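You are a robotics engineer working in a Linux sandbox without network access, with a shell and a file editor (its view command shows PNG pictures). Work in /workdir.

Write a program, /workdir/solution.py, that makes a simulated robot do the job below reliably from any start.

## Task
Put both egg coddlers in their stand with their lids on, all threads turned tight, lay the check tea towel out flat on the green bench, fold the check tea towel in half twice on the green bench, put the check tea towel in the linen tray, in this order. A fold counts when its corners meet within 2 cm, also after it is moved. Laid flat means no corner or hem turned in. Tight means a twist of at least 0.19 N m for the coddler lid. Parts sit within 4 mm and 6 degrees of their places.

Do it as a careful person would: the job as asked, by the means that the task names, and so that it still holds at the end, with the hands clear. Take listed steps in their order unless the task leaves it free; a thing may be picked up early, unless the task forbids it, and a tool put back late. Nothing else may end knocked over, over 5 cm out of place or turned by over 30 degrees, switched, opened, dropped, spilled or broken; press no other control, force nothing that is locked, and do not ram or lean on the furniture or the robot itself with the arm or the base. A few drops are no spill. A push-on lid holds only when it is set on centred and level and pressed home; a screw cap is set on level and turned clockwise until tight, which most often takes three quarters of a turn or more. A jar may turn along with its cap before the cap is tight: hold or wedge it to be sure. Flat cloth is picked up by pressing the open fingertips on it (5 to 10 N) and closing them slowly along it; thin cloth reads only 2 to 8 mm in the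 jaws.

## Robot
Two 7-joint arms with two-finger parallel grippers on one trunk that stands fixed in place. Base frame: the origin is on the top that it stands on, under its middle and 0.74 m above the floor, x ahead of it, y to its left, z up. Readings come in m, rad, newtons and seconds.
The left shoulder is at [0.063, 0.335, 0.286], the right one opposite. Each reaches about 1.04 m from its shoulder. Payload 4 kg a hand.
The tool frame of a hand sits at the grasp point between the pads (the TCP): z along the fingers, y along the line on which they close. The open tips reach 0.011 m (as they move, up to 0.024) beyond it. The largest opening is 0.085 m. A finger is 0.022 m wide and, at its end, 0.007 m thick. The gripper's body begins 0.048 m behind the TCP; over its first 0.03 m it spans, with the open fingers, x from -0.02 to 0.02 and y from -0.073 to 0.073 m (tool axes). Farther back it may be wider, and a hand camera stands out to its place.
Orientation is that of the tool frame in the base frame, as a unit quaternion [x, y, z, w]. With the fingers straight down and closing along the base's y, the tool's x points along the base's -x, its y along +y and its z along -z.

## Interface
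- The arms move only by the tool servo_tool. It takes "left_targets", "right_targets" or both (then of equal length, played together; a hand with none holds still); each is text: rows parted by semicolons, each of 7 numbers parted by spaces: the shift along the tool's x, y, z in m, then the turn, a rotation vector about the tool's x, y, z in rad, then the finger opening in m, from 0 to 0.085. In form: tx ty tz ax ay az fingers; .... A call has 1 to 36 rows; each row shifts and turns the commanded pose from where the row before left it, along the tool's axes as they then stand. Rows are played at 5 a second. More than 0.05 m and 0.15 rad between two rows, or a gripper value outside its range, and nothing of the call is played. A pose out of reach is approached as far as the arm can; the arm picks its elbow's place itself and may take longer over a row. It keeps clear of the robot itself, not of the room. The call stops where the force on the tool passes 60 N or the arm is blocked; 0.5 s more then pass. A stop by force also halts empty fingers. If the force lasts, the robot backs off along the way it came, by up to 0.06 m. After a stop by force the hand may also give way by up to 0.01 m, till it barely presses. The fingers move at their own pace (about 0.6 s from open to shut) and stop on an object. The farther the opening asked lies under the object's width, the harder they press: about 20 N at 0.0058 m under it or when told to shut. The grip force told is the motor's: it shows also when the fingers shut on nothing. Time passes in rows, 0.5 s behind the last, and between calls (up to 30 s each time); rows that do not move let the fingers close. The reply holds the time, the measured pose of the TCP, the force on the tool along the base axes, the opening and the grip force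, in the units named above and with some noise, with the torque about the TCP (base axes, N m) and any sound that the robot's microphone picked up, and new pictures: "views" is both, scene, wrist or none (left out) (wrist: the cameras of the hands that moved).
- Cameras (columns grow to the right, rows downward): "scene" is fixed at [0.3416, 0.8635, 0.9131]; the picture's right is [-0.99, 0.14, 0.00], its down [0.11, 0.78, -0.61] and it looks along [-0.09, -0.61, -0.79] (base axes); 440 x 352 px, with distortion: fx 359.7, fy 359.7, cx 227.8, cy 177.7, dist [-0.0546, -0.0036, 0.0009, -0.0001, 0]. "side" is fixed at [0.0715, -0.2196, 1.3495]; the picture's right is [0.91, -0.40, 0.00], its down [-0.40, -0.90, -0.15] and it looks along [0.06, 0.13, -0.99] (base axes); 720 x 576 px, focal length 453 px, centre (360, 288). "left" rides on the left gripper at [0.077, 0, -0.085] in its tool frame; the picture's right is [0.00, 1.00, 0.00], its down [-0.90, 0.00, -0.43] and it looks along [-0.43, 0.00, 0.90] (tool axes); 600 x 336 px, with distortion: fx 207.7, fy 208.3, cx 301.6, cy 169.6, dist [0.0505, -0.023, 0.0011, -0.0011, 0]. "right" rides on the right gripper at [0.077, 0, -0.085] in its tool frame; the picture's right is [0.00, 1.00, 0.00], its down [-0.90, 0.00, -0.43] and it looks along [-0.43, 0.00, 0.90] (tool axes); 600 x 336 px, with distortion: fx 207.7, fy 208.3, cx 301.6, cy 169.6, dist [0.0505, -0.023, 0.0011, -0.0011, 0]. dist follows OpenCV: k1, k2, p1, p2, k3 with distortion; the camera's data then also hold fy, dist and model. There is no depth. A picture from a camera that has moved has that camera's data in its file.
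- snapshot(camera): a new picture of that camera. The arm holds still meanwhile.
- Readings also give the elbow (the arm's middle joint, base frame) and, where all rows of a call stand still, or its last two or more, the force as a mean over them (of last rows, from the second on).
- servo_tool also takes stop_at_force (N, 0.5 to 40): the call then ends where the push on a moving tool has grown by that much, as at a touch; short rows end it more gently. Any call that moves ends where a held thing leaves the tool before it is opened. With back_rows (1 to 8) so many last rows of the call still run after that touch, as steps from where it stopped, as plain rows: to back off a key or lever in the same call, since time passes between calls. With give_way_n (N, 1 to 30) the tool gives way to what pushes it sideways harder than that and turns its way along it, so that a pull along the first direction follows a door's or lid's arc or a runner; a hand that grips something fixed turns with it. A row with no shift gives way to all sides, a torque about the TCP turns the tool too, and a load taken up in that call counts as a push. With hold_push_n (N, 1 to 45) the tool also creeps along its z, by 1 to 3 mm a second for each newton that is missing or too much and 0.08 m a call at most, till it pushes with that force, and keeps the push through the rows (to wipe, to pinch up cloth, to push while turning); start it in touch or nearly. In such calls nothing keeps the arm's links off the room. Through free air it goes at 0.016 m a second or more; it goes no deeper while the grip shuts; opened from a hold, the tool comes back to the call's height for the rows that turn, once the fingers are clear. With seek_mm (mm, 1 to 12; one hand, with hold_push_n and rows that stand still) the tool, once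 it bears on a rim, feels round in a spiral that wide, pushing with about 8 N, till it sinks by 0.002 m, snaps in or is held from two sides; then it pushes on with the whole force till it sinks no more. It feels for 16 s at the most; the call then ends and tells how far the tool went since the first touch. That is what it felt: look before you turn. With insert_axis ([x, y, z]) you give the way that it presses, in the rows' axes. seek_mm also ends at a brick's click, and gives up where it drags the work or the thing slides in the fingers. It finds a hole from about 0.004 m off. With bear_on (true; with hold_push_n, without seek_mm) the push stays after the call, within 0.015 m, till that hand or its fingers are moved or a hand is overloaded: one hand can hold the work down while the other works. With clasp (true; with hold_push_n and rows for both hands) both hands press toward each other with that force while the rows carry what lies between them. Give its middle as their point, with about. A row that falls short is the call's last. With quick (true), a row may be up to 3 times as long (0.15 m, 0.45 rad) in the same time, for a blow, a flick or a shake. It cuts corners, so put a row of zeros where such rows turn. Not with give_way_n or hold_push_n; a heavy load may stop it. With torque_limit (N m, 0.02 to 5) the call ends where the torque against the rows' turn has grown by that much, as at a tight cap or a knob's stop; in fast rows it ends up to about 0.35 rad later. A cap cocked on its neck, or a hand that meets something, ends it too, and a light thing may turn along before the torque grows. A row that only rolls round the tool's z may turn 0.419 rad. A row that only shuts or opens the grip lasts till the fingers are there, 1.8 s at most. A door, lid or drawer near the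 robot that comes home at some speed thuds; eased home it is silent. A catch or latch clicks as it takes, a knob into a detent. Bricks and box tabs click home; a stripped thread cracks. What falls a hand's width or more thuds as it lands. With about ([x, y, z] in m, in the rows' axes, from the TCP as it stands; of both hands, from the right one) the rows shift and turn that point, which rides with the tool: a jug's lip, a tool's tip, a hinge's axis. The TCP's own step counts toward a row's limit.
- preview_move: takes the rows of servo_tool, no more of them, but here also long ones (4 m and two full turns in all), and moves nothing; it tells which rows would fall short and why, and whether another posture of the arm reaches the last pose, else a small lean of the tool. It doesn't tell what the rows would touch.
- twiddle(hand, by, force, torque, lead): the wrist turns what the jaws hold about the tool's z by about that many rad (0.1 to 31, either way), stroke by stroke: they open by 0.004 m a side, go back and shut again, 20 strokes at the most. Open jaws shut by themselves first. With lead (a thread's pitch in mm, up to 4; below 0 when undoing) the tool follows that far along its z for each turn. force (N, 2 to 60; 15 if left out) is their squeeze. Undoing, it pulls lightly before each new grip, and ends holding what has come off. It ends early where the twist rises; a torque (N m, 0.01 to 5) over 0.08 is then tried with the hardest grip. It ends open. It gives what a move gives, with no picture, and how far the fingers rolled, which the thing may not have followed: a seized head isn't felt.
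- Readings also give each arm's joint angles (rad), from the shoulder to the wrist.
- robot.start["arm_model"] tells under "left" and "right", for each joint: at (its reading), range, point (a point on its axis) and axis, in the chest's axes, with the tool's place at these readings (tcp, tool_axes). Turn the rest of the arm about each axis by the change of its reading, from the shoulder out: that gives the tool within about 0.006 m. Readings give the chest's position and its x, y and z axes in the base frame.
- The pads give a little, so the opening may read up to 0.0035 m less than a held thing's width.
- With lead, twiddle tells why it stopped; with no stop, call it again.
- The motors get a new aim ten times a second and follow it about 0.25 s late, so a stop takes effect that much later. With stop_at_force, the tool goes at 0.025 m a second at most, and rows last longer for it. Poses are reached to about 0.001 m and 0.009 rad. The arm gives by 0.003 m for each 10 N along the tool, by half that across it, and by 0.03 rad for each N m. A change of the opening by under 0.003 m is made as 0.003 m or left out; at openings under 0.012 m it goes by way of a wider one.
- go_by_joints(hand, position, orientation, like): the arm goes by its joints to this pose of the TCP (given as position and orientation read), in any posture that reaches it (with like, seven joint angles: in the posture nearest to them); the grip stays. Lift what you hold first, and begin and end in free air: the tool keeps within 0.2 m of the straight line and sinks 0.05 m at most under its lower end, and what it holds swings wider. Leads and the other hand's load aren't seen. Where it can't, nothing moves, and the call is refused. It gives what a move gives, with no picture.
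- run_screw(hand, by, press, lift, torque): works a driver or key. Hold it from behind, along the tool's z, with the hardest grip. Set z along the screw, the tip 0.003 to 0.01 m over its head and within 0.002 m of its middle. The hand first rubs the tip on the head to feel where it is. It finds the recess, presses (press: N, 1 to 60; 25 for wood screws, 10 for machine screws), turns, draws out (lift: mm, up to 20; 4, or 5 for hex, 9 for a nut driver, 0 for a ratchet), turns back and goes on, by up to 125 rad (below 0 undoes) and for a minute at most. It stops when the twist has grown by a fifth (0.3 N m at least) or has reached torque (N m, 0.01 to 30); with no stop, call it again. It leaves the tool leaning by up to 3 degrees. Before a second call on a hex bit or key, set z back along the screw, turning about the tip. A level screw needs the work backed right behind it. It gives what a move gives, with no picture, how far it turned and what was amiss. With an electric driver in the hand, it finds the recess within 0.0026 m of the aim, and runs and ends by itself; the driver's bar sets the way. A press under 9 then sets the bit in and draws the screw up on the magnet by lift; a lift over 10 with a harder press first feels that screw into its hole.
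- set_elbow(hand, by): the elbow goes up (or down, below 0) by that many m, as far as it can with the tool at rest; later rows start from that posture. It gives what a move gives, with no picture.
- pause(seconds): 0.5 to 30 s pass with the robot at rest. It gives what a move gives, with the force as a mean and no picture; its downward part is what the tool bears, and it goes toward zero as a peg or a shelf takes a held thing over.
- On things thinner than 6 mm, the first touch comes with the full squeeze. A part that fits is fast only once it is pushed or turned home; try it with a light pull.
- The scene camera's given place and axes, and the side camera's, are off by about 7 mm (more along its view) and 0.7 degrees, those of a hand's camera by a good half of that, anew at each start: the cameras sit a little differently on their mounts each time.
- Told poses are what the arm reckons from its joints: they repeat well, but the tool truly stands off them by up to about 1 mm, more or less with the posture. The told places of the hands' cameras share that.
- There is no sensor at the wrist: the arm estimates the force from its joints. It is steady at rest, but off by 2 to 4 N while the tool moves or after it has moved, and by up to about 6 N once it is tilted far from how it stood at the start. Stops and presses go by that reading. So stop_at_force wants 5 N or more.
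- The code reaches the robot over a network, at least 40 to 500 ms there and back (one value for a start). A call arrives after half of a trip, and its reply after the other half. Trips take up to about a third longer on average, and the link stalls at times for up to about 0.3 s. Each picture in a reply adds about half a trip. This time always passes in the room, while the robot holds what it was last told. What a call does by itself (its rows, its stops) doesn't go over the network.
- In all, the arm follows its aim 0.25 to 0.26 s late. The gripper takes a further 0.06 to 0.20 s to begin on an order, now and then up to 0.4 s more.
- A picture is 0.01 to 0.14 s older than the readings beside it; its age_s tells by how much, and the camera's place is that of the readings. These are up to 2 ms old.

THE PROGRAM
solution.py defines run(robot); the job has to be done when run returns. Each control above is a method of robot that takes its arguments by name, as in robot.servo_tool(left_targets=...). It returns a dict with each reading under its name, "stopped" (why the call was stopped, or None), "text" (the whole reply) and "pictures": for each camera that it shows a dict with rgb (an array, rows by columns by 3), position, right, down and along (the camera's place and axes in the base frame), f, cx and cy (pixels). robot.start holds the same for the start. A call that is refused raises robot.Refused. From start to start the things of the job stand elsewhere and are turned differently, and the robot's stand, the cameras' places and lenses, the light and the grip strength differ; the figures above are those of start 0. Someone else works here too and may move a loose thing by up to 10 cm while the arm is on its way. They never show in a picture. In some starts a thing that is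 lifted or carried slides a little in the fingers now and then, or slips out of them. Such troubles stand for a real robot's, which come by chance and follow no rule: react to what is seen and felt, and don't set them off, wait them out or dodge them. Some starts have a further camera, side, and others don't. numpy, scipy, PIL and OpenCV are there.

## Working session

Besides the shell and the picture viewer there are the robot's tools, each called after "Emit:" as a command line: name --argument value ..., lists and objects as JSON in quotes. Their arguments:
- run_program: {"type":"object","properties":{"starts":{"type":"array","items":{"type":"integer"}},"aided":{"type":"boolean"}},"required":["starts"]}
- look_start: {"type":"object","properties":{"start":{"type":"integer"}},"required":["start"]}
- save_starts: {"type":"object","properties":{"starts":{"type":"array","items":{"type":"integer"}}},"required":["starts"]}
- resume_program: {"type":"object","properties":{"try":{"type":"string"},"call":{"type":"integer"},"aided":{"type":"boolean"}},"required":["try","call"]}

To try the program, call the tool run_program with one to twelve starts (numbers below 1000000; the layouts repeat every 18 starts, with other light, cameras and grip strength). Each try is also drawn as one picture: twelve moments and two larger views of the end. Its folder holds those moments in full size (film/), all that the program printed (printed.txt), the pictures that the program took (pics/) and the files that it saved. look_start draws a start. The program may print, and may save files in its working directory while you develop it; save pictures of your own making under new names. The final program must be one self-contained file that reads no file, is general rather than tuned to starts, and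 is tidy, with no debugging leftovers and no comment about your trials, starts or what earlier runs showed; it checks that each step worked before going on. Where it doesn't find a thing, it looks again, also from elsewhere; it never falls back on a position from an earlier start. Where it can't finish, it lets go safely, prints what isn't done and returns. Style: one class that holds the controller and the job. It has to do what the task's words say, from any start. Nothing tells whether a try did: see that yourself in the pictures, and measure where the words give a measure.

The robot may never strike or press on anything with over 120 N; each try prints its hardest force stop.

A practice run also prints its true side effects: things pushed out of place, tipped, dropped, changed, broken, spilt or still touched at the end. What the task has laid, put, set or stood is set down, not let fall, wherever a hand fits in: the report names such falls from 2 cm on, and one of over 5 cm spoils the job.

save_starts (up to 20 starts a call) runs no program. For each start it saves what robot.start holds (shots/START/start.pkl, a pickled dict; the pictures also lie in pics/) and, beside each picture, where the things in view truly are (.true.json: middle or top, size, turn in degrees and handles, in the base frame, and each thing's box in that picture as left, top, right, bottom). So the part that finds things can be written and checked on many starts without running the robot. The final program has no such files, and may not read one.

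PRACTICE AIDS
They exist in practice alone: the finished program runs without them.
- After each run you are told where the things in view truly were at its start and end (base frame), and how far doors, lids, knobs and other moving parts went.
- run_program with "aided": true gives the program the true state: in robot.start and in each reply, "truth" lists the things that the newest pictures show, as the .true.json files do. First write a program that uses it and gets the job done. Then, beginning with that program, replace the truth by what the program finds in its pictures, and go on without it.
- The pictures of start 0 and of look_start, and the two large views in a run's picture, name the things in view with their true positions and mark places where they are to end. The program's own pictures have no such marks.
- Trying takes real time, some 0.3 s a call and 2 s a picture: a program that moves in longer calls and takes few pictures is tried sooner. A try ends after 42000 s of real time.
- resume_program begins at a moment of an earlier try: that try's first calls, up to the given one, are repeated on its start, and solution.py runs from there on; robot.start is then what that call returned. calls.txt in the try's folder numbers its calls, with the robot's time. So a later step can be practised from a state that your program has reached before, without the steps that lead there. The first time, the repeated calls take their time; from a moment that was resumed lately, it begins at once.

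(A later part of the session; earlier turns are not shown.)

```bash
cd /workdir; cat src/30_coddlers.py src/40_seeing.py
```

```text
    # ------------------------------------------------------------------ the coddlers

    @staticmethod
    def cylinders(thing):
        """Upright cylinders that cover a thing."""
        at, kind = thing["at"], thing["kind"]
        if kind == "stand":
            return [(*(at + side * WELL * heading(thing["yaw"])), 0.038, 0.02) for side in (-1, 0, 1)]
        if kind == "tray":
            along, across = heading(thing["yaw"]), heading(thing["yaw"] + np.pi / 2)
            return [(*(at + a * along + b * across), 0.05, 0.03)
                    for a in np.linspace(-0.095, 0.095, 5) for b in np.linspace(-0.065, 0.065, 4)]
        z = thing["z"]
        return [(*at, radius, z + top) for radius, top in BULK[kind]]

    @staticmethod
    def grips(kind, at, z, tilt):
        """Poses all round in which the pads meet a jar's belly or a lid's knob."""
        yaw = np.linspace(-np.pi, np.pi, 24, endpoint=False)
        width, tips = GRIPS[kind]
        pad = tip_reach(width) - 0.009
        height = z + tips + 0.009 * np.cos(tilt) + 0.011 * abs(np.sin(tilt))
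        poses = stance(at, height, yaw, tilt)
        poses[:, :3] -= pad * tool_axes(poses)[..., 2]
        return poses

    def plan_carry(self, thing, to, z, onto=()):
        """The route to a grip on a thing that also lets the hand set it down at to, on height z."""
        kind, skip = thing["kind"], (thing, *onto)
        for tilt in (0, -0.3, 0.35, -0.45, 0.5, -0.6, 0.65, 0.8):
            takes, puts = self.grips(kind, thing["at"], thing["z"], tilt), self.grips(kind, to, z, tilt)
            there = self.routes("left", self.pose("left"), takes, 0.17)
            room = self.slack("left", there, GRIPS[kind][0] + 0.028, (thing,))
            room -= 0.002 * abs(there[:, -1, 3] - there[:, 0, 3]) * (room > 0.02)
            for best in np.argsort(-room)[:4]:
                if room[best] > 0.004:
                    angles = self.follow("left", there[best:best + 1])[0][0, -1]
                    onward = self.routes("left", there[best, -1], puts, 0.17)
                    if self.slack("left", onward, GRIPS[kind][0] + 0.012, skip, angles).max() > 0.004:
                        return there[best]
        return None

    def take(self, thing, plan):
        """Grip a thing after a look at it from close above. plan() gives the route to the grip."""
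        width = GRIPS[thing["kind"]][0]
        path, expected = self.planned("left", plan), thing["at"]
        if path is None:
            raise RuntimeError(f"no grip on the {thing['kind']} is in reach")
        grip = path[-1].copy()
        self.go("left", np.vstack([path[:-5], raised(grip, 0.07)]), grip=OPEN)
        self.locate(thing, self.look("left"))
        grip[:2] += thing["at"] - expected
        self.go("left", raised(grip, 0.035), grip=width + 0.026)
        if self.move("left", grip, step=0.015, stop_at_force=14):
            raise RuntimeError(f"the hand met something beside the {thing['kind']}")
        self.shut_on(thing)
        self.taken = thing, grip

    def holds(self, thing):
        return abs(self.gap("left") - GRIPS[thing["kind"]][0]) < 0.004

    def shut_on(self, thing):
        for _ in range(3):
            self.fingers("left", 0)
            if self.holds(thing):
                return
            self.note("gap off")
        raise RuntimeError(f"the grip on the {thing['kind']} failed")

    def bear(self, way, **options):
        """Move with a thing in the hand, which has to stay there."""
        stopped = self.move("left", way, **options)
        if not self.holds(self.taken[0]):
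            raise RuntimeError(f"the {self.taken[0]['kind']} slipped out of the fingers")
        return stopped

    def low_route(self, puts, onto, short, extra):
        """A path to one of these poses on which the held thing keeps just clear of what is under it."""
        thing, here = self.taken[0], self.pose("left")
        stops = puts - stance(short * heading(puts[:, 3]))
        arcs = self.routes("left", here, stops, 0)[:, 2:-5]
        bulge = np.sin(np.linspace(0, np.pi, arcs.shape[1]))[:, None] * (arcs[..., :2] - self.base["left"])
        arcs = np.vstack([arcs + size * stance(bulge) for size in (0, -0.2, 0.2, 0.4)])
        ends = np.tile(puts, (4, 1))
        ends[:, 3] = arcs[:, -1, 3]
        paths = np.concatenate([arcs, blend(arcs[:, -1], ends, 3)], 1)
        ground = np.array([c for one in self.things if one is not thing for c in self.cylinders(one)]
                          + [(*place, 0.01, 0.06) for place in self.cloth[::5]])
        middles = paths[..., :2] + 0.017 * tool_axes(paths)[..., :2, 2]
        under = np.where(norm(middles[..., None, :] - ground[:, :2]) < ground[:, 2] + 0.04, ground[:, 3] + 0.013, 0.008)
        ramps = norm(middles[:, None] - middles[:, :, None])
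        foot = (under.max(-1)[:, None] - np.maximum(ramps - 0.015, 0)).max(-1) + extra
        paths[..., 2] = foot + self.grips(thing["kind"], (0, 0), 0, here[4])[0, 2]
        paths = np.concatenate([paths, blend(paths[:, -1], ends, 3)], 1)
        room = self.slack("left", paths, GRIPS[thing["kind"]][0] + 0.014, (thing, onto))
        room = np.minimum(room, self.inside_bench(paths).min(1))
        effort = foot.mean(1) + 0.002 * abs(paths[:, -1, 3] - paths[:, 0, 3])
        best = np.argmax(np.where(room > 0, np.minimum(room, 0.02) - effort, -1))
        return paths[best] if room[best] > 0 else None

    def carry(self, place, z, onto=None):
        """Bring the held thing above place(), on top of onto. Returns the pose that sets it down."""
        thing, expected = self.taken[0], place()
        puts = self.grips(thing["kind"], expected, z, self.pose("left")[4])
        options = ((short, extra) for extra in (0, 0.03, 0.07) for short in ((0.06, 0) if onto else (0,)))
        path = next((path for path in (self.low_route(puts, onto, *option) for option in options)
                     if path is not None), None)
        if path is None:
            raise RuntimeError(f"there is no way to carry the {thing['kind']}")
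        self.bear(path[:-6], step=0.02)
        shift = np.zeros(6)
        if onto:
            here = self.pose("left")
            level = self.grips(thing["kind"], (0, 0), 0, here[4])[0, 2]
            self.locate(onto, self.look("left"), dict(thing, at=here[:2], z=here[2] - level))
            shift[:2] = place() - expected
        self.bear(path[-6:-3] + shift, step=0.02)
        return path[-1] + shift

    def set_down(self, pose):
        """Lower the held thing till it stands at this pose, feeling round where it meets a rim. False if it won't."""
        along, across = heading(pose[3]), heading(pose[3] + np.pi / 2)
        clear = 0.018
        for ahead, aside in FEEL:
            there = pose + stance(ahead * along + aside * across)
            self.bear([at_height(self.pose("left"), pose[2] + clear), raised(there, clear)], step=0.02)
            self.bear(raised(there, -0.012), step=0.004, stop_at_force=6)
            if self.pose("left")[2] - pose[2] > 0.002:
                self.note("rim %.4f" % (self.pose("left")[2] - pose[2]))
                self.roll("left", [0] * 5, 0, hold_push_n=9)
            high = self.pose("left")[2] - pose[2]
            self.note("set down %.4f" % high)
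            if high < 0.0025:
                return high > -0.009
            clear = max(clear, high + 0.012)
        return False

    def place(self, thing, where, z, onto=None):
        """Take a thing and set it down at where(), on height z. If it won't go, put it back and grip it afresh."""
        for _ in range(3):
            self.take(thing, lambda: self.plan_carry(thing, where(), z, (onto,) * (thing["kind"] == "lid")))
            if self.set_down(self.carry(where, z, onto)):
                thing.update(at=where(), z=z)
                self.let_go()
                return
            self.put_back()
        raise RuntimeError(f"the {thing['kind']} does not go into its place")

    def let_go(self):
        self.fingers("left", min(self.gap("left") + 0.014, OPEN))
        self.taken = None
        self.move("left", raised(self.pose("left"), 0.06))

    def screwing_room(self, thing, at):
        """Room for the upright hand to turn either way on a coddler at this place."""
        middle = self.grips("coddler", at, 0, 0)[0]
        middle[3] = bearing(at - self.base["left"])
        sweeps = blend(middle, middle + stance((0, 0), 0, (SWEEP / 2, -SWEEP / 2)), 12)
        return self.slack("left", sweeps, 0.05, (thing,), self.elbow_up("left", middle)).min()

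    def work_place(self, jar):
        """Where a lid can be screwed on this jar: where it stands, or else the nearest free place."""
        places = np.vstack([jar["at"], grid(0.0, 0.6, -0.1, 0.8, 0.02).reshape(-1, 2)])
        others = np.array([c for thing in self.things if thing is not jar for c in self.cylinders(thing)])
        free = np.min([(norm(places[:, None] - others[:, :2]) - others[:, 2]).min(1), self.inside_bench(places),
                       norm(places[:, None] - self.cloth).min(1), norm(places - self.base["left"]) - 0.23], axis=0)
        free[0] += 0.03
        fit = (free > 0.07) & (norm(places - self.base["left"]) < 0.55)
        for place in sorted(places[fit], key=lambda place: norm(place - jar["at"]))[:20]:
            if self.screwing_room(jar, place) > 0.005:
                return place
        raise RuntimeError("there is no free place to screw a lid on")

    def make_room_to_screw(self, jar):
        place = self.work_place(jar)
        if norm(place - jar["at"]) > 0:
            self.place(jar, lambda: place, 0.0)

    def put_lid_on(self, jar, lid):
        """Set a lid on the jar's collar. The two count as one coddler from then on."""
        self.place(lid, lambda: jar["at"], LID_RESTS, jar)
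        self.things = [thing for thing in self.things if thing is not lid]
        jar["kind"] = "coddler"

    def screw_stroke(self, coddler, sweep, push):
        """Turn the lid under a push that keeps the jar from turning. Returns the hand's last height.

        The knob is gripped crosswise first, which centres it.
        """
        def plan():
            pose = self.grips("coddler", coddler["at"], 0.005, 0)[0]
            pose[3] = bearing(coddler["at"] - self.base["left"]) + sweep / 2 - np.pi / 2
            return self.pick_route("left", pose[None], 0.15, 0.05, (coddler,))

        self.take(coddler, plan)
        self.taken = None
        self.fingers("left", 0.05)
        self.roll("left", [-np.pi / 10] * 5, 0.05)
        self.shut_on(coddler)
        self.roll("left", [0] * 5, 0, hold_push_n=push)
        stopped = self.roll("left", [0.3] * round(sweep / 0.3), 0, hold_push_n=push)
        self.note("turned")
        height = self.pose("left")[2]
        self.roll("left", [0] * 4, 0, hold_push_n=4)
        coddler["at"] = self.pose("left")[:2]
        self.let_go()
        return np.nan if stopped else height

    def screw_lid(self, coddler):
        """Turn the lid till it is down on its seat and a further stroke takes it no deeper."""
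        self.screw_stroke(coddler, SWEEP, 20)
        heights = [1.0]
        for sweep in [SWEEP] + [SWEEP / 2] * 6:
            heights.append(self.screw_stroke(coddler, sweep, 43))
            if heights[-1] < SEATED and np.nanmin(heights[:-1]) - heights[-1] < 0.0004:
                return
        raise RuntimeError("a lid does not go tight")

    def put_in_stand(self, coddler):
        stand = self.find("stand")[0]
        free = [index for index, well in enumerate(self.wells())
                if all(norm(one["at"] - well) > 0.02 for one in self.find("coddler"))]
        index = min(free, key=lambda index: norm(self.wells()[index] - self.base["left"]))
        self.place(coddler, lambda: self.wells()[index], WELL_FLOOR, stand)
        self.settled = (self.settled or [stand]) + [coddler]

    def coddler_step(self):
        """Do the next thing that the coddlers need. Returns False if there is nothing left to do."""
        loose = [one for one in self.find("coddler") if not any(one is done for done in self.settled)]
        if loose:
            self.make_room_to_screw(loose[0])
            self.screw_lid(loose[0])
            self.put_in_stand(loose[0])
        elif self.find("jar"):
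            jar = max(self.find("jar"), key=lambda thing: norm(thing["at"] - self.base["left"]))
            self.make_room_to_screw(jar)
            self.put_lid_on(jar, min(self.find("lid"), key=lambda thing: norm(thing["at"] - jar["at"])))
        else:
            return False
        return True

    def put_back(self):
        """After a mishap: set what is in the hand back where it came from, and get clear."""
        if self.taken and self.holds(self.taken[0]):
            here, grip = self.pose("left"), self.taken[1]
            if norm(here[:2] - grip[:2]) > 0.01:
                path = self.low_route(grip[None], None, 0, 0.01)
                self.move("left", self.routes("left", here, grip, 0.2)[:-1] if path is None else path[:-1], step=0.02)
            self.move("left", raised(grip, -0.012), step=0.004, stop_at_force=6)
        self.taken = None
        self.fingers("left", min(self.gap("left") + 0.014, OPEN))
        here = self.pose("left")
        self.move("left", at_height(here, max(here[2], 0.17)))

    def do_coddlers(self):
        for _ in range(10):
            try:
                self.survey()
                while self.coddler_step():
                    pass
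                return
            except RuntimeError as trouble:
                print(f"Trying again: {trouble}.")
                self.put_back()
        raise RuntimeError("the coddlers keep going wrong")

    # ------------------------------------------------------------------ seeing the towel

    def map_towel(self, pictures, z=0.002):
        """Map where the towel lies, and how red it is there."""
        places = grid(0.0, self.bench["front"], -0.7, 0.7, FINE)
        views = np.array([self.from_above(picture, places, z, "pale", "warm") for picture in pictures])
        ranges = np.array([norm(places - picture["position"][:2]) for picture in pictures]) - views[:, 0]
        seen, pale, warm = np.take_along_axis(views * views[:, :1], ranges.argmin(0)[None, None], 0)[0]
        red = (warm > 0.3) & (pale > 0.6 * warm)
        cloth = ndimage.binary_closing((pale > 0.085) & ((warm < 0.5 * pale + 0.17) | red), iterations=2)
        solid = ndimage.binary_opening(cloth & (self.inside_bench(places) > 0.003), np.ones((7, 7)))
        solid = ndimage.binary_dilation(largest(solid, (pale > 0.12) & (warm > 0.04)), iterations=6, mask=cloth)
        self.towel = dict(origin=places[0, 0], cloth=np.float32(ndimage.binary_fill_holes(solid)),
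                          warm=np.float32(warm), seen=np.float32(seen))
        self.cloth = places[::4, ::4][self.towel["cloth"][::4, ::4] > 0]

    def towel_at(self, layer, places):
        cells = np.moveaxis(places - self.towel["origin"], -1, 0) / FINE
        return ndimage.map_coordinates(self.towel[layer], cells, order=1)

    def extent(self, places, direction, most=0.05):
        """How far the cloth goes on from these places."""
        line = places[..., None, :] + np.arange(0, most, 0.001)[:, None] * direction[..., None, :]
        return 0.001 * np.cumprod(self.towel_at("cloth", line) > 0.5, -1).sum(-1)

    def rim(self):
        """Points 4 mm apart round the towel, with the cloth on their left."""
        contours = cv2.findContours(np.uint8(self.towel["cloth"]), cv2.RETR_EXTERNAL, cv2.CHAIN_APPROX_NONE)[0]
        rim = self.towel["origin"] + FINE * max(contours, key=cv2.contourArea)[:, 0, ::-1]
        rim = ndimage.gaussian_filter1d(rim, 1, axis=0, mode="wrap")
        along = np.cumsum(norm(rim - np.roll(rim, 1, 0)))
        return np.stack([np.interp(np.arange(0, along[-1], 0.004), along, line, period=along[-1]) for line in rim.T], -1)

    def hems(self):
        """Nearly straight pieces of the rim that run along the pattern: their points, and which ends are corners."""
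        xx, xy, yy = (ndimage.gaussian_filter(self.towel["warm"], 1.5, order) for order in ((2, 0), (1, 1), (0, 2)))
        inner = ndimage.binary_erosion(self.towel["cloth"], iterations=4)
        self.towel["weave"] = ndimage.gaussian_filter(inner * (xx - yy + 2j * xy) ** 2, 7)
        rim = self.rim()
        count, onward = len(rim), unit(np.roll(rim, -3, 0) - np.roll(rim, 3, 0))
        weave = np.angle(self.towel_at("weave", rim + 0.012 * leftward(onward)))
        beyond = rim - 0.005 * leftward(onward)
        good = ((abs(wrap(4 * bearing(onward) - weave)) < 0.75) & (self.inside_bench(beyond) > 0.002)
                & (self.towel_at("seen", beyond) > 0.5) & (self.extent(rim + 0.004 * leftward(onward), leftward(onward)) > 0.03))
        steps = np.arange(1, min(count // 2, 125))
        ends = (np.arange(count)[:, None] + steps) % count
        chords = rim[ends] - rim[:, None]
        firm = ndimage.binary_opening(np.tile(good, 3), np.ones(6))[count:-count]
        poor = 0.004 * np.cumsum(~firm[ends], 1)
        fits = (firm[:, None] & firm[ends] & (0.004 * steps < 1.03 * norm(chords) + 0.012) & (poor < 0.3 * norm(chords))
                & ((unit(chords) * onward[:, None]).sum(-1) > 0.955) & ((unit(chords) * onward[ends]).sum(-1) > 0.955))
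        scores, hems = np.where(fits, norm(chords) - 0.5 * poor, 0), []
        while scores.max() > 0.1:
            first, step = np.unravel_index(np.argmax(scores), scores.shape)
            piece = (first + np.arange(step + 2)) % count
            corners = []
            for end, sense in ((piece[0], -1), (piece[-1], 1)):
                side = (end + sense * np.arange(7, 13)) % count
                corners.append(good[side].mean() > 0.6 and sense * (onward[side] @ leftward(onward[end])).mean() > 0.9)
            hems.append((rim[piece], corners))
            scores[np.isin(np.arange(count), piece)] = 0
            scores[np.cumsum(np.isin(ends, piece), 1) > 0] = 0
        return hems

    def outline(self):
        """Corners of the four straight sides that fit the towel, and how far its edge strays from them.

        They run from the near right corner to the far right, the far left and the near left one.
        What juts over the bench's edge is not seen, but follows from the sides.
        """
        rim, edge = self.rim(), self.bench["front"] - 0.006
        rim = rim[rim[:, 0] < edge]
        turn = wrap(4 * np.radians(cv2.minAreaRect(np.float32(1000 * rim))[2])) / 4
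        normals, offsets = [], []
        for outward in heading(turn + np.pi / 2 * np.arange(-2, 2)):
            along, out = rim @ leftward(outward), rim @ outward
            side = (out > out.max() - 0.03) & (along > along.min() + 0.03) & (along < along.max() - 0.03)
            slope, offset = np.polyfit(along[side], out[side], 1) if side.sum() > 5 else (0, out.max())
            normals.append(outward - slope * leftward(outward))
            offsets.append(offset + FINE / 2)
        normals, offsets = np.array(normals), np.array(offsets)
        corners = np.array([np.linalg.solve(normals[[i, i - 3]], offsets[[i, i - 3]]) for i in range(4)])
        if corners[1, 0] > edge > corners[2, 0] + 0.015:
            corners[1] = corners[0] + corners[2] - corners[3]
        stray = max(abs((rim @ normals.T - offsets).max(1)).max(), *norm(rim[:, None] - corners[corners[:, 0] < edge]).min(0))
        return corners, stray
```

```bash
cd /workdir; cat src/45_cloth.py src/90_run.py
```

```text
    # ------------------------------------------------------------------ handling cloth with two hands

    def together(self, ways, step=0.03, **options):
        """Move the hands through their poses in step with each other, starting and ending gently."""
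        for _ in range(4):
            rows = self.paced(ways, step, ease=True)
            stopped = self.play(rows, **options)
            if not stopped or "held thing" not in stopped:
                break
            done = np.argmin(sum(norm(path[:, :3] - self.pose(hand)[:3]) for hand, path in rows.items()))
            ways = {hand: path[done:] for hand, path in rows.items()}
        if stopped and not options:
            raise RuntimeError(f"the hands were held up: {stopped}")

    def shared_room(self, paths, gap, skip=(), angles=None):
        """The least room for each pair of paths that the hands follow at the same time."""
        angles = angles or dict.fromkeys(HANDS)
        courses = {hand: self.follow(hand, paths[hand], angles[hand])[0] for hand in HANDS}
        return np.min([self.slack(hand, paths[hand], gap, skip, angles[hand], courses[other])
                       for hand, other in (HANDS, HANDS[::-1])], axis=0)

    def feasible(self, paths, gap, skip=()):
        """Whether the hands can follow these two paths together, starting with their elbows up."""
        angles = {hand: self.elbow_up(hand, path[0])[None] for hand, path in paths.items()}
        return self.shared_room({hand: path[None] for hand, path in paths.items()}, gap, skip, angles)[0] > 0

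    def fly_both(self, goals, grip):
        """Take both empty hands through the air to their goals at once. False if no free way is found."""
        for count, over in ((1, 0.14), (40, 0.14), (40, 0.09)):
            paths = {hand: self.routes(hand, self.pose(hand), np.tile(goals[hand], (count, 1)), over, True)
                     for hand in HANDS}
            room = self.shared_room(paths, grip)
            best = np.argmax(np.minimum(room, 0.008))
            if room[best] > 0:
                self.play(self.paced({hand: paths[hand][best] for hand in HANDS}), dict.fromkeys(HANDS, grip))
                return all(norm(self.pose(hand)[:3] - goals[hand][:3]) < 0.012 for hand in HANDS)
        return False

    def travel_both(self, goals, grip):
        """Bring both hands to their goals, if need be by way of a fresh posture."""
        if all(norm(self.pose(hand)[:3] - goals[hand][:3]) < 0.003 for hand in HANDS) and self.grip["left"] == grip:
            return
        for hand in HANDS:
            self.lift_elbow(hand, 0.05)
        if not self.fly_both(goals, grip):
            aside = {hand: self.rest(hand) for hand in HANDS}
            for hand in HANDS:
                aside[hand][3] = np.clip(self.twist(hand, self.pose(hand)), -2, 2)
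            if not self.fly_both(aside, grip):
                self.play(self.paced({hand: at_height(self.pose(hand), max(self.pose(hand)[2], 0.2)) for hand in HANDS}))
            for hand in HANDS:
                ready = self.rest(hand)
                ready[3] = np.clip(self.twist(hand, goals[hand]), -2.4, 2.4)
                self.unwind(hand, ready)
            if not self.fly_both(goals, grip):
                raise RuntimeError("the hands find no free way")

    def lean(self, hand, tips, partner):
        """Poses that put the fingertips at these, leaning no further than it takes to give the wrist room."""
        leans = grid(-0.7, 0.71, -0.7, 0.71, 0.05).reshape(-1, 2)
        poses = np.repeat(tips[:, None], len(leans), 1)
        poses[..., 4:] += leans
        along = tool_axes(poses)[..., 2]
        poses[..., :3] -= TIP * along
        poses[..., 2] += abs(np.sin(poses[..., 4:])) @ (0.011, 0.007)
        wrists = poses[..., :3] - TO_WRIST * along
        out = norm(wrists[..., :2] - self.base[hand])
        lacks = (0.26 - out, np.hypot(out, wrists[..., 2] - SHOULDER) - 0.69, 0.17 - norm(wrists[..., :2]),
                 (0.17 - norm(wrists[..., :2] - partner[:, None])) / 2)
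        strains = np.maximum(lacks, 0).sum(0) + norm(leans * (0.08, 0.1)) + 10 * abs(leans[:, 1]) * (tips[:, 2:3] == 0)
        picks = [np.argmin(strains[0])]
        for strain in strains[1:]:
            picks.append(np.argmin(strain + 0.15 * norm(leans - leans[picks[-1]]) ** 2))
        return poses[np.arange(len(poses)), picks]

    def share_of(self, hand, stations, swivel, slant=0.0):
        """A hand's path, four poses from station to station, while it is turned by swivel against the pair.

        A station is (x, y, z, turn, apart) of the middle between the fingertips; at turn 0 the hands are abreast.
        """
        stations = np.column_stack([stations, *np.broadcast_arrays(swivel, slant, stations[:, 0])[:2]])
        states, side = np.vstack([stations[0], *blend(stations[:-1], stations[1:], 4)]), np.sign(self.base[hand][1])
        aside = side * states[:, 4:5] / 2 * leftward(heading(states[:, 3]))
        tips = stance(states[:, :2] + aside, states[:, 2], states[:, 3] + states[:, 5])
        tips[:, 5] = -side * states[:, 6]
        return self.lean(hand, tips, states[:, :2] - aside)

    @staticmethod
    def station(places, z=0.0):
        """The station of fingertips at these two places (left, right)."""
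        line = places[0] - places[1]
        return np.r_[places.mean(0), z, wrap(bearing(line) - np.pi / 2), norm(line)]

    def plan_pair(self, places, closings, stations, skip=(), rise=(0, 0, 0.06)):
        """Paths that lift two pinches (left, right) to the first station, such that the others can follow."""
        first = self.station(places)
        lift = np.array([first, first + np.r_[rise, 0, 0], stations[0]])
        ups, downs = {}, {}
        for hand, closing, flips in zip(HANDS, closings, ([0, 0, 1, 1], [0, 1, 0, 1])):
            swivels = bearing(closing) - first[3] + np.array([0.5, -0.5]) * np.pi
            squared = swivels - wrap(4 * swivels) / 4
            ups[hand] = np.array([self.share_of(hand, lift, (a, a, b)) for a, b in zip(swivels, squared)])[flips]
            downs[hand] = np.array([self.share_of(hand, stations, b) for b in squared])[flips]
        room, twist = np.inf, 0
        for paths in (ups, downs):
            angles = {hand: np.array([self.elbow_up(hand, path[0]) for path in paths[hand]]) for hand in HANDS}
            room = np.minimum(room, self.shared_room(paths, 0.02, skip, angles))
            twist += sum(abs(self.twist(hand, paths[hand])).max(1) for hand in HANDS)
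        best = np.argmax(np.minimum(room, 0.012) - 0.0005 * twist * (room > 0.004))
        self.note("room %s twist %s" % (room, twist))
        return {hand: ups[hand][best] for hand in HANDS} if room[best] > 0 else None

    def pinching(self):
        return all(self.gap(hand) > 0.0012 for hand in HANDS)

    def apart(self):
        """The distance between the fingertips of the two hands."""
        left, right = (self.pose(hand)[:3] + TIP * tool_axes(self.pose(hand))[:, 2] for hand in HANDS)
        return norm(left - right)

    def hover(self, paths, gap):
        """Bring the hands above the starts of their paths, with the elbows up."""
        self.travel_both({hand: raised(path[0], 0.06) for hand, path in paths.items()}, gap)
        for hand in HANDS:
            self.lift_elbow(hand, 0.02)

    def press_along(self, rows, gaps, push, height=0.0):
        """Set the fingertips down, at this height, and keep them pressed on through the rows."""
        self.together({hand: raised(path[0], np.array([0.04, height + 0.001])) for hand, path in rows.items()}, 0.025)
        self.play({hand: raised(path, self.pose(hand)[2] - path[0, 2]) for hand, path in rows.items()},
                  dict.fromkeys(HANDS, gaps), hold_push_n=push)
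        self.note("pressed")

    def pinch(self, paths, width, push=13, inward=np.zeros(2), step=0.0):
        """Take the cloth at the start of the paths.

        Tips that both stand on the cloth gather its top layer, and under a hard push the next one too. To scoop
        up all layers at an edge, one tip waits on the cloth while the other, lower by step, comes inward.
        """
        gaps = np.r_[[width] * 4, np.linspace(width, 0, int(width / 0.0035) + 1), 0, 0]
        rolls = np.minimum(step / (gaps + 0.007), 0.2)
        rows = {}
        for hand, path in paths.items():
            rows[hand] = path[0] - stance(np.outer(gaps / 2 + TIP * rolls, inward))
            rows[hand][:, 5] = rolls * (leftward(heading(path[0, 3])) @ inward)
        self.press_along(rows, gaps, push, step / 2)

    def nip(self, hand, pose):
        """Take a corner that juts over the bench's edge by its faces: one finger goes under it and lifts it."""
        rows = np.array([(0.05, 0.02, 0.066), (0.049, -0.007, 0.066), (0.047, -0.036, 0.066), (0.025, -0.036, 0.066),
                         (0.004, -0.036, 0.066), (0.004, -0.024, 0.066), (0.004, -0.012, 0.066), (0.004, 0, 0.066)]
                        + [(gap / 15, 0, gap) for gap in (0.055, 0.044, 0.033, 0.022, 0.011, 0, 0, 0)])
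        gaps, axes, side = rows[:, 2], tool_axes(pose), np.sign(pose[5])
        path = pose - stance(np.outer(rows[:, 0], side * leftward(heading(pose[3]))), -rows[:, 1])
        path[:, :3] += np.outer(TIP - tip_reach(gaps), axes[:, 2]) - np.outer(gaps / 2, side * axes[:, 1])
        self.go(hand, path[0], grip=gaps[0], step=0.025)
        if self.play({hand: path[:5]}, stop_at_force=14):
            raise RuntimeError("a finger met the bench's edge")
        self.play({hand: path[5:]}, {hand: gaps[5:]})
        self.note("nipped")

    def lift_off(self):
        backs = {hand: self.pose(hand) - np.r_[0.04 * tool_axes(self.pose(hand))[:, 2], 0, 0, 0] for hand in HANDS}
        self.play(self.paced({hand: raised(back, np.array([0, 0.05])) for hand, back in backs.items()}, 0.02))

    def release(self):
        poses = {hand: np.tile(self.pose(hand), (4, 1)) for hand in HANDS}
        self.play(poses, dict.fromkeys(HANDS, [0.008, 0.016, 0.024, 0.024]))
        self.lift_off()

    def stretch(self):
        """Move the hands apart till the cloth that hangs between them is taut."""
        more = (LONG - 0.032 - self.apart()) / 2
        if more > 0.004:
            self.together({hand: self.pose(hand) + stance((0, side * more)) for hand, side in zip(HANDS, (1, -1))},
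                          0.008, stop_at_force=7)

    def hang(self, paths, stretch=False, width=0.035, **grip):
        """Pinch the cloth and lift it along the paths. If a hand loses it, it is put back, and this is False."""
        self.hover(paths, width)
        self.pinch(paths, width, **grip)
        done = 1
        while self.pinching() and done < 9:
            self.together({hand: path[done:done + 4] for hand, path in paths.items()}, 0.03 if done > 1 else 0.02)
            done += 4
        if stretch and self.pinching():
            self.stretch()
        self.misses = 0 if self.pinching() else self.misses + 1
        if self.misses:
            self.together({hand: raised(path[done - 1::-1], 0.004) for hand, path in paths.items()})
            self.release()
        return not self.misses

    def lay(self, stations):
        """Carry the hanging cloth through the stations and let go of it."""
        for hand in HANDS:
            self.lift_elbow(hand, 0.02)
        self.together({hand: self.share_of(hand, stations, self.pose(hand)[3] - stations[0, 3]) for hand in HANDS})
        self.note("laid")
        self.release()

    def drag(self, places, goals, push=8, slow=1):
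        """Slide the cloth over the bench with closed fingertips. False if that is out of reach."""
        stations = np.array([self.station(pair, 0.001) for pair in blend(places, goals, 2 * slow).swapaxes(0, 1)])
        stations = np.vstack([self.station(places, 0.001), stations])
        for swivel in (0, -np.pi / 2, np.pi / 2):
            paths = {hand: self.share_of(hand, stations, side * swivel) for hand, side in zip(HANDS, (1, -1))}
            if self.feasible(paths, 0):
                pace = np.clip(np.arange(-4, 8 * slow + 2), 0, 8 * slow)
                self.hover(paths, 0)
                self.press_along({hand: path[pace] for hand, path in paths.items()}, np.zeros(len(pace)), push)
                self.lift_off()
                return True
        return False

    def fetch(self):
        """With one hand, pick the towel up by its middle, wherever it lies, and put it in the lane."""
        depth = ndimage.distance_transform_edt(self.towel["cloth"])
        spots = self.towel["origin"] + FINE * self.chance.choice(np.argwhere(depth >= 0.6 * depth.max()), 12)
        hand = HANDS[int(spots[:, 1].mean() < 0)]
        self.park(HANDS[hand == "left"])
        self.travel(hand, stance(spots, 0.11, bearing(spots - self.base[hand]) + np.linspace(0, 1.5, 12)), grip=0.05)
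        self.move(hand, at_height(self.pose(hand), 0.015), step=0.01, stop_at_force=6)
        self.roll(hand, 0, np.r_[[0.05] * 4, np.linspace(0.05, 0, 12), 0, 0], hold_push_n=13)
        over = stance((self.bench["front"] - 0.1, self.lane), 0.3)
        over[3] = bearing(over[:2] - self.base[hand])
        self.move(hand, self.routes(hand, self.pose(hand), over, 0.36), step=0.03)
        self.put_cloth_down()

    def put_cloth_down(self):
        """Lower the hands that are shut to the bench, well inside its edge, and open them there."""
        lows = {hand: at_height(self.pose(hand), 0.06) for hand in HANDS if self.grip[hand] == 0}
        if lows:
            back = max(0, max(low[0] for low in lows.values()) - self.bench["front"] + 0.2)
            for hand, low in lows.items():
                lows[hand] = np.array([at_height(low, max(self.pose(hand)[2], 0.1)), low - stance((back, 0))])
            self.play(self.paced(lows, 0.03))
            for hand in lows:
                self.fingers(hand, 0.03)
                self.move(hand, raised(self.pose(hand), 0.1))

    # ------------------------------------------------------------------ the job

    def run(self):
        steps = [(self.get_ready, "looking round"), (self.do_coddlers, "closing the coddlers and standing them in their stand"),
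                 (self.do_towel, "spreading and folding the towel and putting it in the tray"),
                 (self.return_tray, "putting the tray back")]
        try:
            while steps:
                steps[0][0]()
                steps.pop(0)
        except RuntimeError as trouble:
            print(f"Stopped, because {trouble}. Not done: {'; '.join(what for _, what in steps)}.")
        for hand in HANDS:
            try:
                self.park(hand)
            except RuntimeError as trouble:
                print(f"The {hand} hand stays where it is: {trouble}.")


def run(robot):
    Job(robot).run()
```

```bash
cd /workdir; cat src/50_towel.py
```

```text
    # ------------------------------------------------------------------ the tray

    def view(self, height=0.43):
        """Pictures from both hands above the work, with the towel mapped from them."""
        middle = np.clip(self.lane, -0.06, 0.06)
        x = 0.31 if height > 0.35 else max(0.31, self.bench["front"] - 0.2)
        self.travel_both({hand: stance((x, middle + side * 0.14), height, 0, 0.17)
                          for hand, side in zip(HANDS, (1, -1))}, 0.042)
        pictures = [self.look(hand) for hand in HANDS]
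        for picture in pictures:
            self.hide(picture, self.settled)
        self.map_towel(pictures)
        return pictures

    def see_tray(self):
        for height in (0.43, 0.3):
            for tray in sorted(self.search("tray", self.view(height), 2), key=lambda tray: -tray["score"]):
                if tray["score"] > 0.3:
                    self.things = self.settled + [tray]
                    return tray
        raise RuntimeError("the tray cannot be found")

    def plan_slide(self, tray, at, turn):
        """The route to a grip on the tray's wall, and the path on which the hand then slides it."""
        states = np.vstack([np.r_[tray["at"], 0], np.r_[(tray["at"] + at) / 2, turn / 2], np.r_[at, turn]])
        states[1, 0] = max(states[1, 0], min(states[:, 0].max(), 0.29))
        states = np.vstack([states[0], blend(states[:-1], states[1:], 4).reshape(-1, 3)])
        yaws = tray["yaw"] + states[:, 2]
        for tilt in (0, -0.25, 0.25, -0.5, 0.5):
            slides = []
            for quarter in range(4):
                out = heading(yaws + quarter * np.pi / 2)
                wall = states[:, :2] + (TRAY[quarter % 2] - 0.0035) * out
                for flip in (-1, 1):
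                    slides.append(stance(wall, 0.015 + 0.011 * abs(np.sin(tilt)), bearing(flip * leftward(out)), tilt))
            slides = np.array(slides)
            slides[..., 3] = np.unwrap(slides[..., 3])
            slides[..., :3] -= TIP * tool_axes(slides)[..., 2]
            there = self.routes("right", self.pose("right"), slides[:, 0], 0.14)
            slides[..., 3] += there[:, -1, 3:4] - slides[:, :1, 3]
            room = self.slack("right", np.hstack([there, slides]), 0.03, (tray,))
            merit = 0.02 + 0.005 * (np.arange(8) // 2 % 2) - 0.006 * abs(self.twist("right", slides)).max(1)
            best = np.argmax(np.minimum(room, 0.012) + (room > 0.005) * merit)
            if room[best] > 0.002:
                return there[best], slides[best]
        return None

    def slide_tray(self, at, yaw, play=0.012):
        """Slide the tray along the bench by its wall, till it is seen to stand at this place."""
        for _ in range(5):
            tray = self.see_tray()
            turn = wrap(2 * (yaw - tray["yaw"])) / 2
            if norm(tray["at"] - at) < play and abs(turn) < 7 * play:
                return tray
            self.park("left")
            plan = self.planned("right", lambda: self.plan_slide(tray, at, turn))
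            if plan is None:
                raise RuntimeError("no grip on the tray is in reach")
            route, slide = plan
            self.go("right", np.vstack([route[:-5], raised(slide[0], 0.035)]), grip=0.03)
            if not self.move("right", slide[0], step=0.012, stop_at_force=12) and self.fingers("right", 0) > 0.003:
                self.note("tray", "right")
                self.tray_home = self.tray_home or dict(tray)
                self.play(self.paced({"right": slide}, 0.02, ease=True))
            self.fingers("right", 0.022)
            self.move("right", raised(self.pose("right"), 0.07))
        raise RuntimeError("the tray does not go where it should")

    def beside_stand(self, ys, wide, deep, skew=0.0):
        """How far the stand is from a strip that begins this deep, at each of these ys, and runs over the front edge."""
        posts = np.array([cylinder for thing in self.settled for cylinder in self.cylinders(thing)])
        away = posts[:, :2] - np.stack(np.broadcast_arrays(self.bench["front"] - deep, ys), -1)[:, None]
        outside = np.maximum([-away @ heading(skew), abs(away @ leftward(heading(skew))) - wide / 2], 0)
        return (np.hypot(*outside) - posts[:, 2]).min(1)

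    def clear_lane(self):
        """Choose the strip along the front edge on which the towel is spread, and part tray and towel."""
        lanes, right = np.arange(-0.25, 0.15, 0.005), self.bench["right"]
        beside = lanes - LONG / 2 - 0.03 - TRAY[1]
        room = np.minimum(self.beside_stand(lanes, LONG, SHORT + 0.015), (beside - right - 0.03) / 2)
        best = np.argmax(np.minimum(room, 0.02) - 0.05 * abs(lanes))
        self.lane = lanes[best]
        tray = self.see_tray()
        if np.sum(self.inside_tray(tray, self.cloth) > 0.012) > 10:
            self.fetch()
            return
        if self.points(tray)[:, 1].max() > self.lane - LONG / 2 - 0.025:
            y = np.clip(right + 0.09, beside[best] - 0.03, beside[best])
            self.slide_tray(np.array([self.bench["front"] - 0.15, y]), 0, 0.02)
        self.lane_clear = True

    @staticmethod
    def inside_tray(tray, places):
        """How far these places lie inside the tray's outer edge."""
        axes = heading(tray["yaw"] + np.array([0, np.pi / 2]))
        return (TRAY - abs((places - tray["at"]) @ axes.T)).min(-1)

    # ------------------------------------------------------------------ the towel

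    def middle(self, wide, deep):
        """The most central y for a strip of this size between the tray and the stand."""
        ys = np.linspace(self.lane - max(LONG - wide, 0) / 2, max(self.lane, 0), 50)
        return ys[np.argmax(np.minimum(self.beside_stand(ys, wide, deep), 0.02) - 0.05 * abs(ys))]

    def over_edge(self, length, apart, end, y):
        """Stations that let cloth of this length hang, then draw it in over the bench's front edge."""
        front, high = self.bench["front"], length + 0.025
        return np.array([(x, y, z, 0, apart) for x, z in (
            (front - 0.15, high), (front + 0.045, high - 0.01), (front + 0.06, high / 2), (front + 0.045, 0.073),
            (front - 0.02, 0.048), (end + 0.03, 0.028), (end, 0.02), (end, 0.005))])

    def draw_in(self, apart):
        """Stations that lay the towel out behind an edge that is held this far apart."""
        front, length = self.bench["front"], (SHORT if apart > SHORT else LONG) - BITE
        wide = max(apart + 0.03, SHORT)
        for end in np.linspace(max(front - 0.02 - length, 0.18), front - SHORT + 0.02, 6):
            y = self.middle(wide, front - end + BITE)
            if y > self.lane - 0.01 and self.beside_stand(np.array([y]), wide, front - end + BITE)[0] > 0.01:
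                break
        return self.over_edge(length, apart, end, y)

    def lay_away(self, apart):
        """Stations that lay the towel out away from the robot, till the held hem hangs over the front edge."""
        start = max(self.bench["front"] - 0.335, 0.18)
        return np.array([(start + ahead, self.lane, z, 0, apart) for ahead, z in (
            (0, 0.31), (0.1, 0.26), (0.22, 0.17), (0.305, 0.075), (0.365, 0.04), (0.37, 0.01))])

    def draw_out(self, places, closings, way):
        """Hang the towel from two places, stretch it and lay it that way. False if they are out of reach."""
        paths = self.plan_pair(places, closings, way(norm(places[0] - places[1])))
        if paths and self.hang(paths, stretch=True):
            self.lay(way(self.apart() - 0.003))
        return bool(paths)

    def shake_out(self):
        """Draw out a towel that shows no hem by two places far apart, rather on its free far side."""
        depth = ndimage.distance_transform_edt(self.towel["cloth"]) * FINE
        ring = self.towel["origin"] + FINE * np.argwhere(abs(depth - min(0.028, depth.max() / 2)) < FINE)
        ring = ring[np.min([norm(ring - base) for base in self.base.values()], 0) > 0.22]
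        ways = heading(self.chance.uniform(-1.2, 1.2, (12, 1)) + np.array([1, -1]) * self.chance.uniform(1, np.pi / 2))
        pairs = ring[np.argmax(ways @ ring.T, -1)] if len(ring) else []
        for places in sorted(pairs, key=lambda pair: -norm(pair[0] - pair[1])):
            line = places[0] - places[1]
            if norm(line) > 0.1 and self.draw_out(places, [leftward(unit(line))] * 2, self.draw_in):
                return
        self.fetch()

    def hem_grips(self, hem, corners):
        """Where to pinch a hem near its two ends, and the ways into the cloth there."""
        places, inwards = [], []
        for piece, corner, sense in zip((hem[9::-1], hem[-10:]), corners, (-1, 1)):
            onward = unit(piece[-2] - piece[0])
            inward = sense * leftward(onward)
            place = piece[-3] + (BITE - 0.001) * inward
            beyond = self.extent(place - 0.01 * inward, onward) - 0.018 if corner else 0
            places.append(place + (beyond - self.misses % 3 * (0.006 if corner else 0.02)) * onward)
            inwards.append(inward)
        return np.array(places), np.array(inwards)

    @staticmethod
    def whole(hem, corners):
        """Whether this is one of the long hems, from corner to corner."""
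        return all(corners) and norm(hem[0] - hem[-1]) > LONG - 0.055

    def lay_by_hem(self, hem, corners):
        """Draw the towel out by a hem. False if that is out of reach.

        A hem that is drawn in ends up rolled. So a whole long one is laid away, to hang free over the edge.
        """
        places, inwards = self.hem_grips(hem, corners)
        facing = abs(self.station(places)[3])
        return (facing > 1.1 and self.whole(hem, corners) and self.draw_out(places[::-1], inwards[::-1], self.lay_away)
                or facing < 2 and self.draw_out(places, inwards, self.draw_in)
                or facing > 1.1 and self.draw_out(places[::-1], inwards[::-1], self.draw_in))

    def promise(self, candidate):
        """How much drawing the towel out by this hem is likely to help. The near one was held last."""
        hem, corners = candidate
        facing, length = self.station(hem[[0, -1]])[3:]
        repeats = sum(abs(wrap(facing - way)) < 0.4 and abs(length - size) < 0.02 for way, size in self.hems_used[-6:])
        return (length + 0.02 * sum(corners) + 0.1 * self.whole(hem, corners) - 0.12 * (abs(facing) < 0.5)
                + 0.02 * (abs(facing) < 2) - 0.06 * repeats + self.chance.uniform(0, 0.03 + 0.03 * self.misses))

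    def pull_in(self):
        """Pull a towel that lies flat, but hangs over the front edge, onto the bench. False if it does not."""
        corners = self.outline()[0]
        near, front = corners[[3, 0]], self.bench["front"]
        along = unit(near[0] - near[1])
        if (corners[1:3, 0].min() < front - 0.01 or near[:, 0].min() < front - SHORT - 0.005 or along[1] < 0.96
                or abs(norm(near[0] - near[1]) - LONG) > 0.03):
            return False
        for inset in (0.03, 0.05, 0.08):
            places = near + np.outer((-inset, inset), along) - 0.03 * leftward(along)
            goals = np.array([(front - SHORT + 0.015, self.lane + side * (LONG / 2 - inset + 0.002)) for side in (1, -1)])
            if self.drag(places, goals):
                return True
        return False

    def measures(self, wide, deep, play, overhang=0.0):
        """Whether the towel lies as a clean rectangle of this size along y and x."""
        corners, stray = self.outline()
        sides = norm(corners - np.roll(corners, -1, 0)) - (deep, wide, deep, wide) - 0.003
        if corners[1:3, 0].min() > self.bench["front"] - 0.012:
            sides[::2] += np.clip(-sides[::2], 0, overhang)
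        self.note("sides %s stray %.4f" % (sides, stray))
        return max(stray, *abs(sides)) < play

    def spread(self):
        """Do what brings the towel a step nearer to lying flat."""
        hems = sorted((hem for hem in self.hems() if len(hem[0]) > 42), key=self.promise, reverse=True)
        if self.pull_in():
            return
        for hem, corners in hems:
            if self.lay_by_hem(hem, corners):
                self.hems_used += [self.station(hem[[0, -1]])[3:]] * (not self.misses)
                return
        self.shake_out()

    def fold_once(self):
        """Lift the towel by its middle line, and draw it in askew so that one half trails on the other."""
        corners = self.outline()[0]
        ends = (corners[[0, 1]] + corners[[3, 2]]) / 2
        along = unit(ends[1] - ends[0])
        places = ends + np.outer((1, -1), (0.02 + 0.004 * self.misses) * along)
        end = self.bench["front"] + JUT - SHORT / 2 * np.sin(SKEW) - (LONG / 2 - 0.021) * np.cos(SKEW)
        ys = np.linspace(max(-0.045, self.lane - 0.06), self.lane - 0.06, 30)
        y = ys[np.argmax(np.minimum(self.beside_stand(ys, SHORT, self.bench["front"] - end + 0.02, SKEW), 0.055))]
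        stations = self.over_edge(LONG / 2, norm(places[1] - places[0]), end, y)
        stations[:, 1] += (stations[:, 0] - end) * np.tan(SKEW)
        stations[:, 3] = SKEW * np.clip(np.arange(len(stations)) / 2 - 0.5, 0, 1)
        for order in (-1, 1) if ends[0, 1] > -0.02 else (1, -1):
            if paths := self.plan_pair(places[::order] + order * 0.001 * leftward(along), [leftward(along)] * 2, stations):
                if self.hang(paths, push=18):
                    self.lay(stations)
                return
        self.shake_out()

    def bring_to_edge(self, wide, skew, jut):
        """Slide the folded towel till it lies this askew, with its far right corner this far over the bench's edge."""
        aim, span = self.bench["front"] + jut, np.array([[1], [-1]]) * 0.37 * wide
        for _ in range(4):
            corners = self.outline()[0]
            near = corners[[3, 0]]
            along = unit(unit(corners[1] - corners[0]) - leftward(unit(near[0] - near[1])))
            far = near.mean(0) + LONG / 2 * along
            off = far[0] + wide / 2 * along[1] * (skew > 0) - aim
            self.note("sides: off %.4f skew %.3f" % (off, bearing(along)))
            if abs(off) < 0.007 and abs(bearing(along) - skew) < 0.08:
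                return corners
            middle = far - (jut + 0.025) * along
            goal = aim - wide / 2 * np.sin(skew) - (jut + 0.025) * np.cos(skew), middle[1]
            if not self.drag(middle + span * leftward(along), goal + span * leftward(heading(skew)), 20, 3):
                break
            self.view(0.28)
        raise RuntimeError("the folded towel does not go to the bench's edge")

    def plan_turn_over(self, corners):
        """Paths on which the hands take the towel's right side over to its left one, like a page."""
        along = unit(corners[1] - corners[0] + corners[2] - corners[3])
        inward = leftward(along)
        arc = np.array([(0, 0), (0.04, 0.025), (0.2, 0.065), (0.5, 0.085), (0.8, 0.055), (0.97, 0.025), (1, 0.011)])
        for last, splay in ((0.3, 0), (0.3, 0.1), (0.2, 0.1), (0.1, 0.15), (0, 0.2)):
            tips = {}
            for hand, (start, end), aside, short, turn, rolls in (
                    ("left", corners[[0, 3]], 0.021, 0.03, -np.pi, (0, -0.1, -0.1, 0, 0.2, 0.3, 0.3)),
                    ("right", corners[[1, 2]], -0.013, 0.038, 0, (SLANT, 0.8, 0.6, 0.2, -last / 3, -last, -last))):
                start, end = start + aside * along + 0.028 * inward, end + (aside - 0.009) * along - short * inward
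                way = stance(start + arc[:, :1] * (end - start), arc[:, 1], bearing(along) + turn, -splay * arc[:, 0])
                way[:, 5] = rolls
                tips[hand] = np.vstack([way[0], blend(way[:-1], way[1:], 2).reshape(-1, 6)])
            paths = {hand: self.lean(hand, tips[hand], tips[other][:, :2]) for hand, other in (HANDS, HANDS[::-1])}
            if self.feasible(paths, 0.03, self.find("tray")):
                return paths, inward
        return None, inward

    def fold_again(self):
        """Take both layers at the jutting corner and at the first fold, and turn the right half over the left."""
        paths, inward = self.plan_turn_over(self.bring_to_edge(SHORT, SKEW, JUT))
        if not paths:
            raise RuntimeError("the towel's corners are out of reach")
        self.hover(paths, 0.042)
        self.nip("right", paths["right"][0])
        self.pinch({"left": paths["left"]}, 0.042, 13, inward, 0.003)
        if self.pinching():
            self.together({hand: path[1:] for hand, path in paths.items()})
            self.note("turned over")
        self.release()

    def plan_stow(self, corners, tray):
        """Paths on which the hands lift the folded towel by its jutting corners and lay it in the tray."""
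        y, apart = corners[1:3, 1].mean(), corners[2, 1] - corners[1, 1] - 0.06
        skew, yaw = bearing(corners[1] - corners[0] + corners[2] - corners[3]), wrap(2 * tray["yaw"]) / 2
        stations = [(self.bench["front"] + ahead, y, z, 0, apart) for ahead, z in (
            (0.022, 0), (0.016, 0.05), (-0.03, 0.15), (-0.09, 0.24))]
        stations += [(*(tray["at"] + ahead * heading(yaw)), z, yaw - skew, apart) for ahead, z in (
            (-0.145, 0.24), (-0.125, 0.205), (-0.06, 0.16), (0.025, 0.1), (0.075, 0.05), (0.088, 0.02))]
        paths = {hand: self.share_of(hand, np.array(stations), side * 0.45, [SLANT] * 2 + [0.6] * 8)
                 for hand, side in zip(HANDS, (-1, 1))}
        return paths if self.feasible(paths, 0.01, (*self.find("tray"), tray)) else None

    def stow(self):
        """Take the folded towel by its jutting corners, and lay it in the tray."""
        corners = self.bring_to_edge(SHORT / 2, 0, 0.033)
        paths = self.plan_stow(corners, self.see_tray())
        if not paths:
            self.slide_tray(np.array([self.bench["front"] - 0.12, corners[:, 1].min() - TRAY[1] - 0.05]), 0, 0.02)
            self.lane_clear = False
            return
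        self.hover(paths, 0.03)
        self.lane_clear = False
        for hand in HANDS[::-1]:
            self.nip(hand, paths[hand][0])
        if self.pinching():
            self.together({hand: path[1:13] for hand, path in paths.items()})
            self.note("lifted")
            self.together({hand: path[13:] for hand, path in paths.items()})
            self.note("laid")
        self.release()

    def towel_step(self):
        """Look at the towel, and do the next thing that it needs. Returns False if there is nothing left to do.

        folds counts the folds since it lay flat. What does not come out cleanly is spread out anew.
        """
        if self.folds is None:
            if not self.lane_clear:
                self.clear_lane()
                return True
            self.view()
            if len(self.cloth) == 0:
                raise RuntimeError("the towel cannot be found")
            if self.measures(LONG, SHORT, 0.0125):
                self.folds, self.hems_used = 1, []
                self.fold_once()
            else:
                self.spread()
            return True
        if self.folds == 2 and (depths := self.inside_tray(self.see_tray(), self.cloth)).max() > 0.01:
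            self.folds, self.lane_clear = None, False
            return not (depths.min() > -0.005 and self.measures(SHORT / 2 + 0.01, LONG / 2, 0.028))
        self.view(0.28)
        if self.measures(SHORT, LONG / 2, 0.012):
            self.folds = 2
            self.fold_again()
        elif self.folds == 2 and self.measures(SHORT / 2, LONG / 2, 0.02, 0.06):
            self.stow()
        else:
            self.folds = None
        return True

    def do_towel(self):
        troubles = 0
        for _ in range(70):
            try:
                if not self.towel_step():
                    return
            except RuntimeError as trouble:
                print(f"Trying again: {trouble}.")
                self.put_cloth_down()
                troubles += 1
                if troubles % 3 == 0:
                    self.folds, self.lane_clear = None, False
        raise RuntimeError("the towel keeps going wrong")

    def return_tray(self):
        if self.tray_home:
            self.slide_tray(self.tray_home["at"], self.tray_home["yaw"])
```

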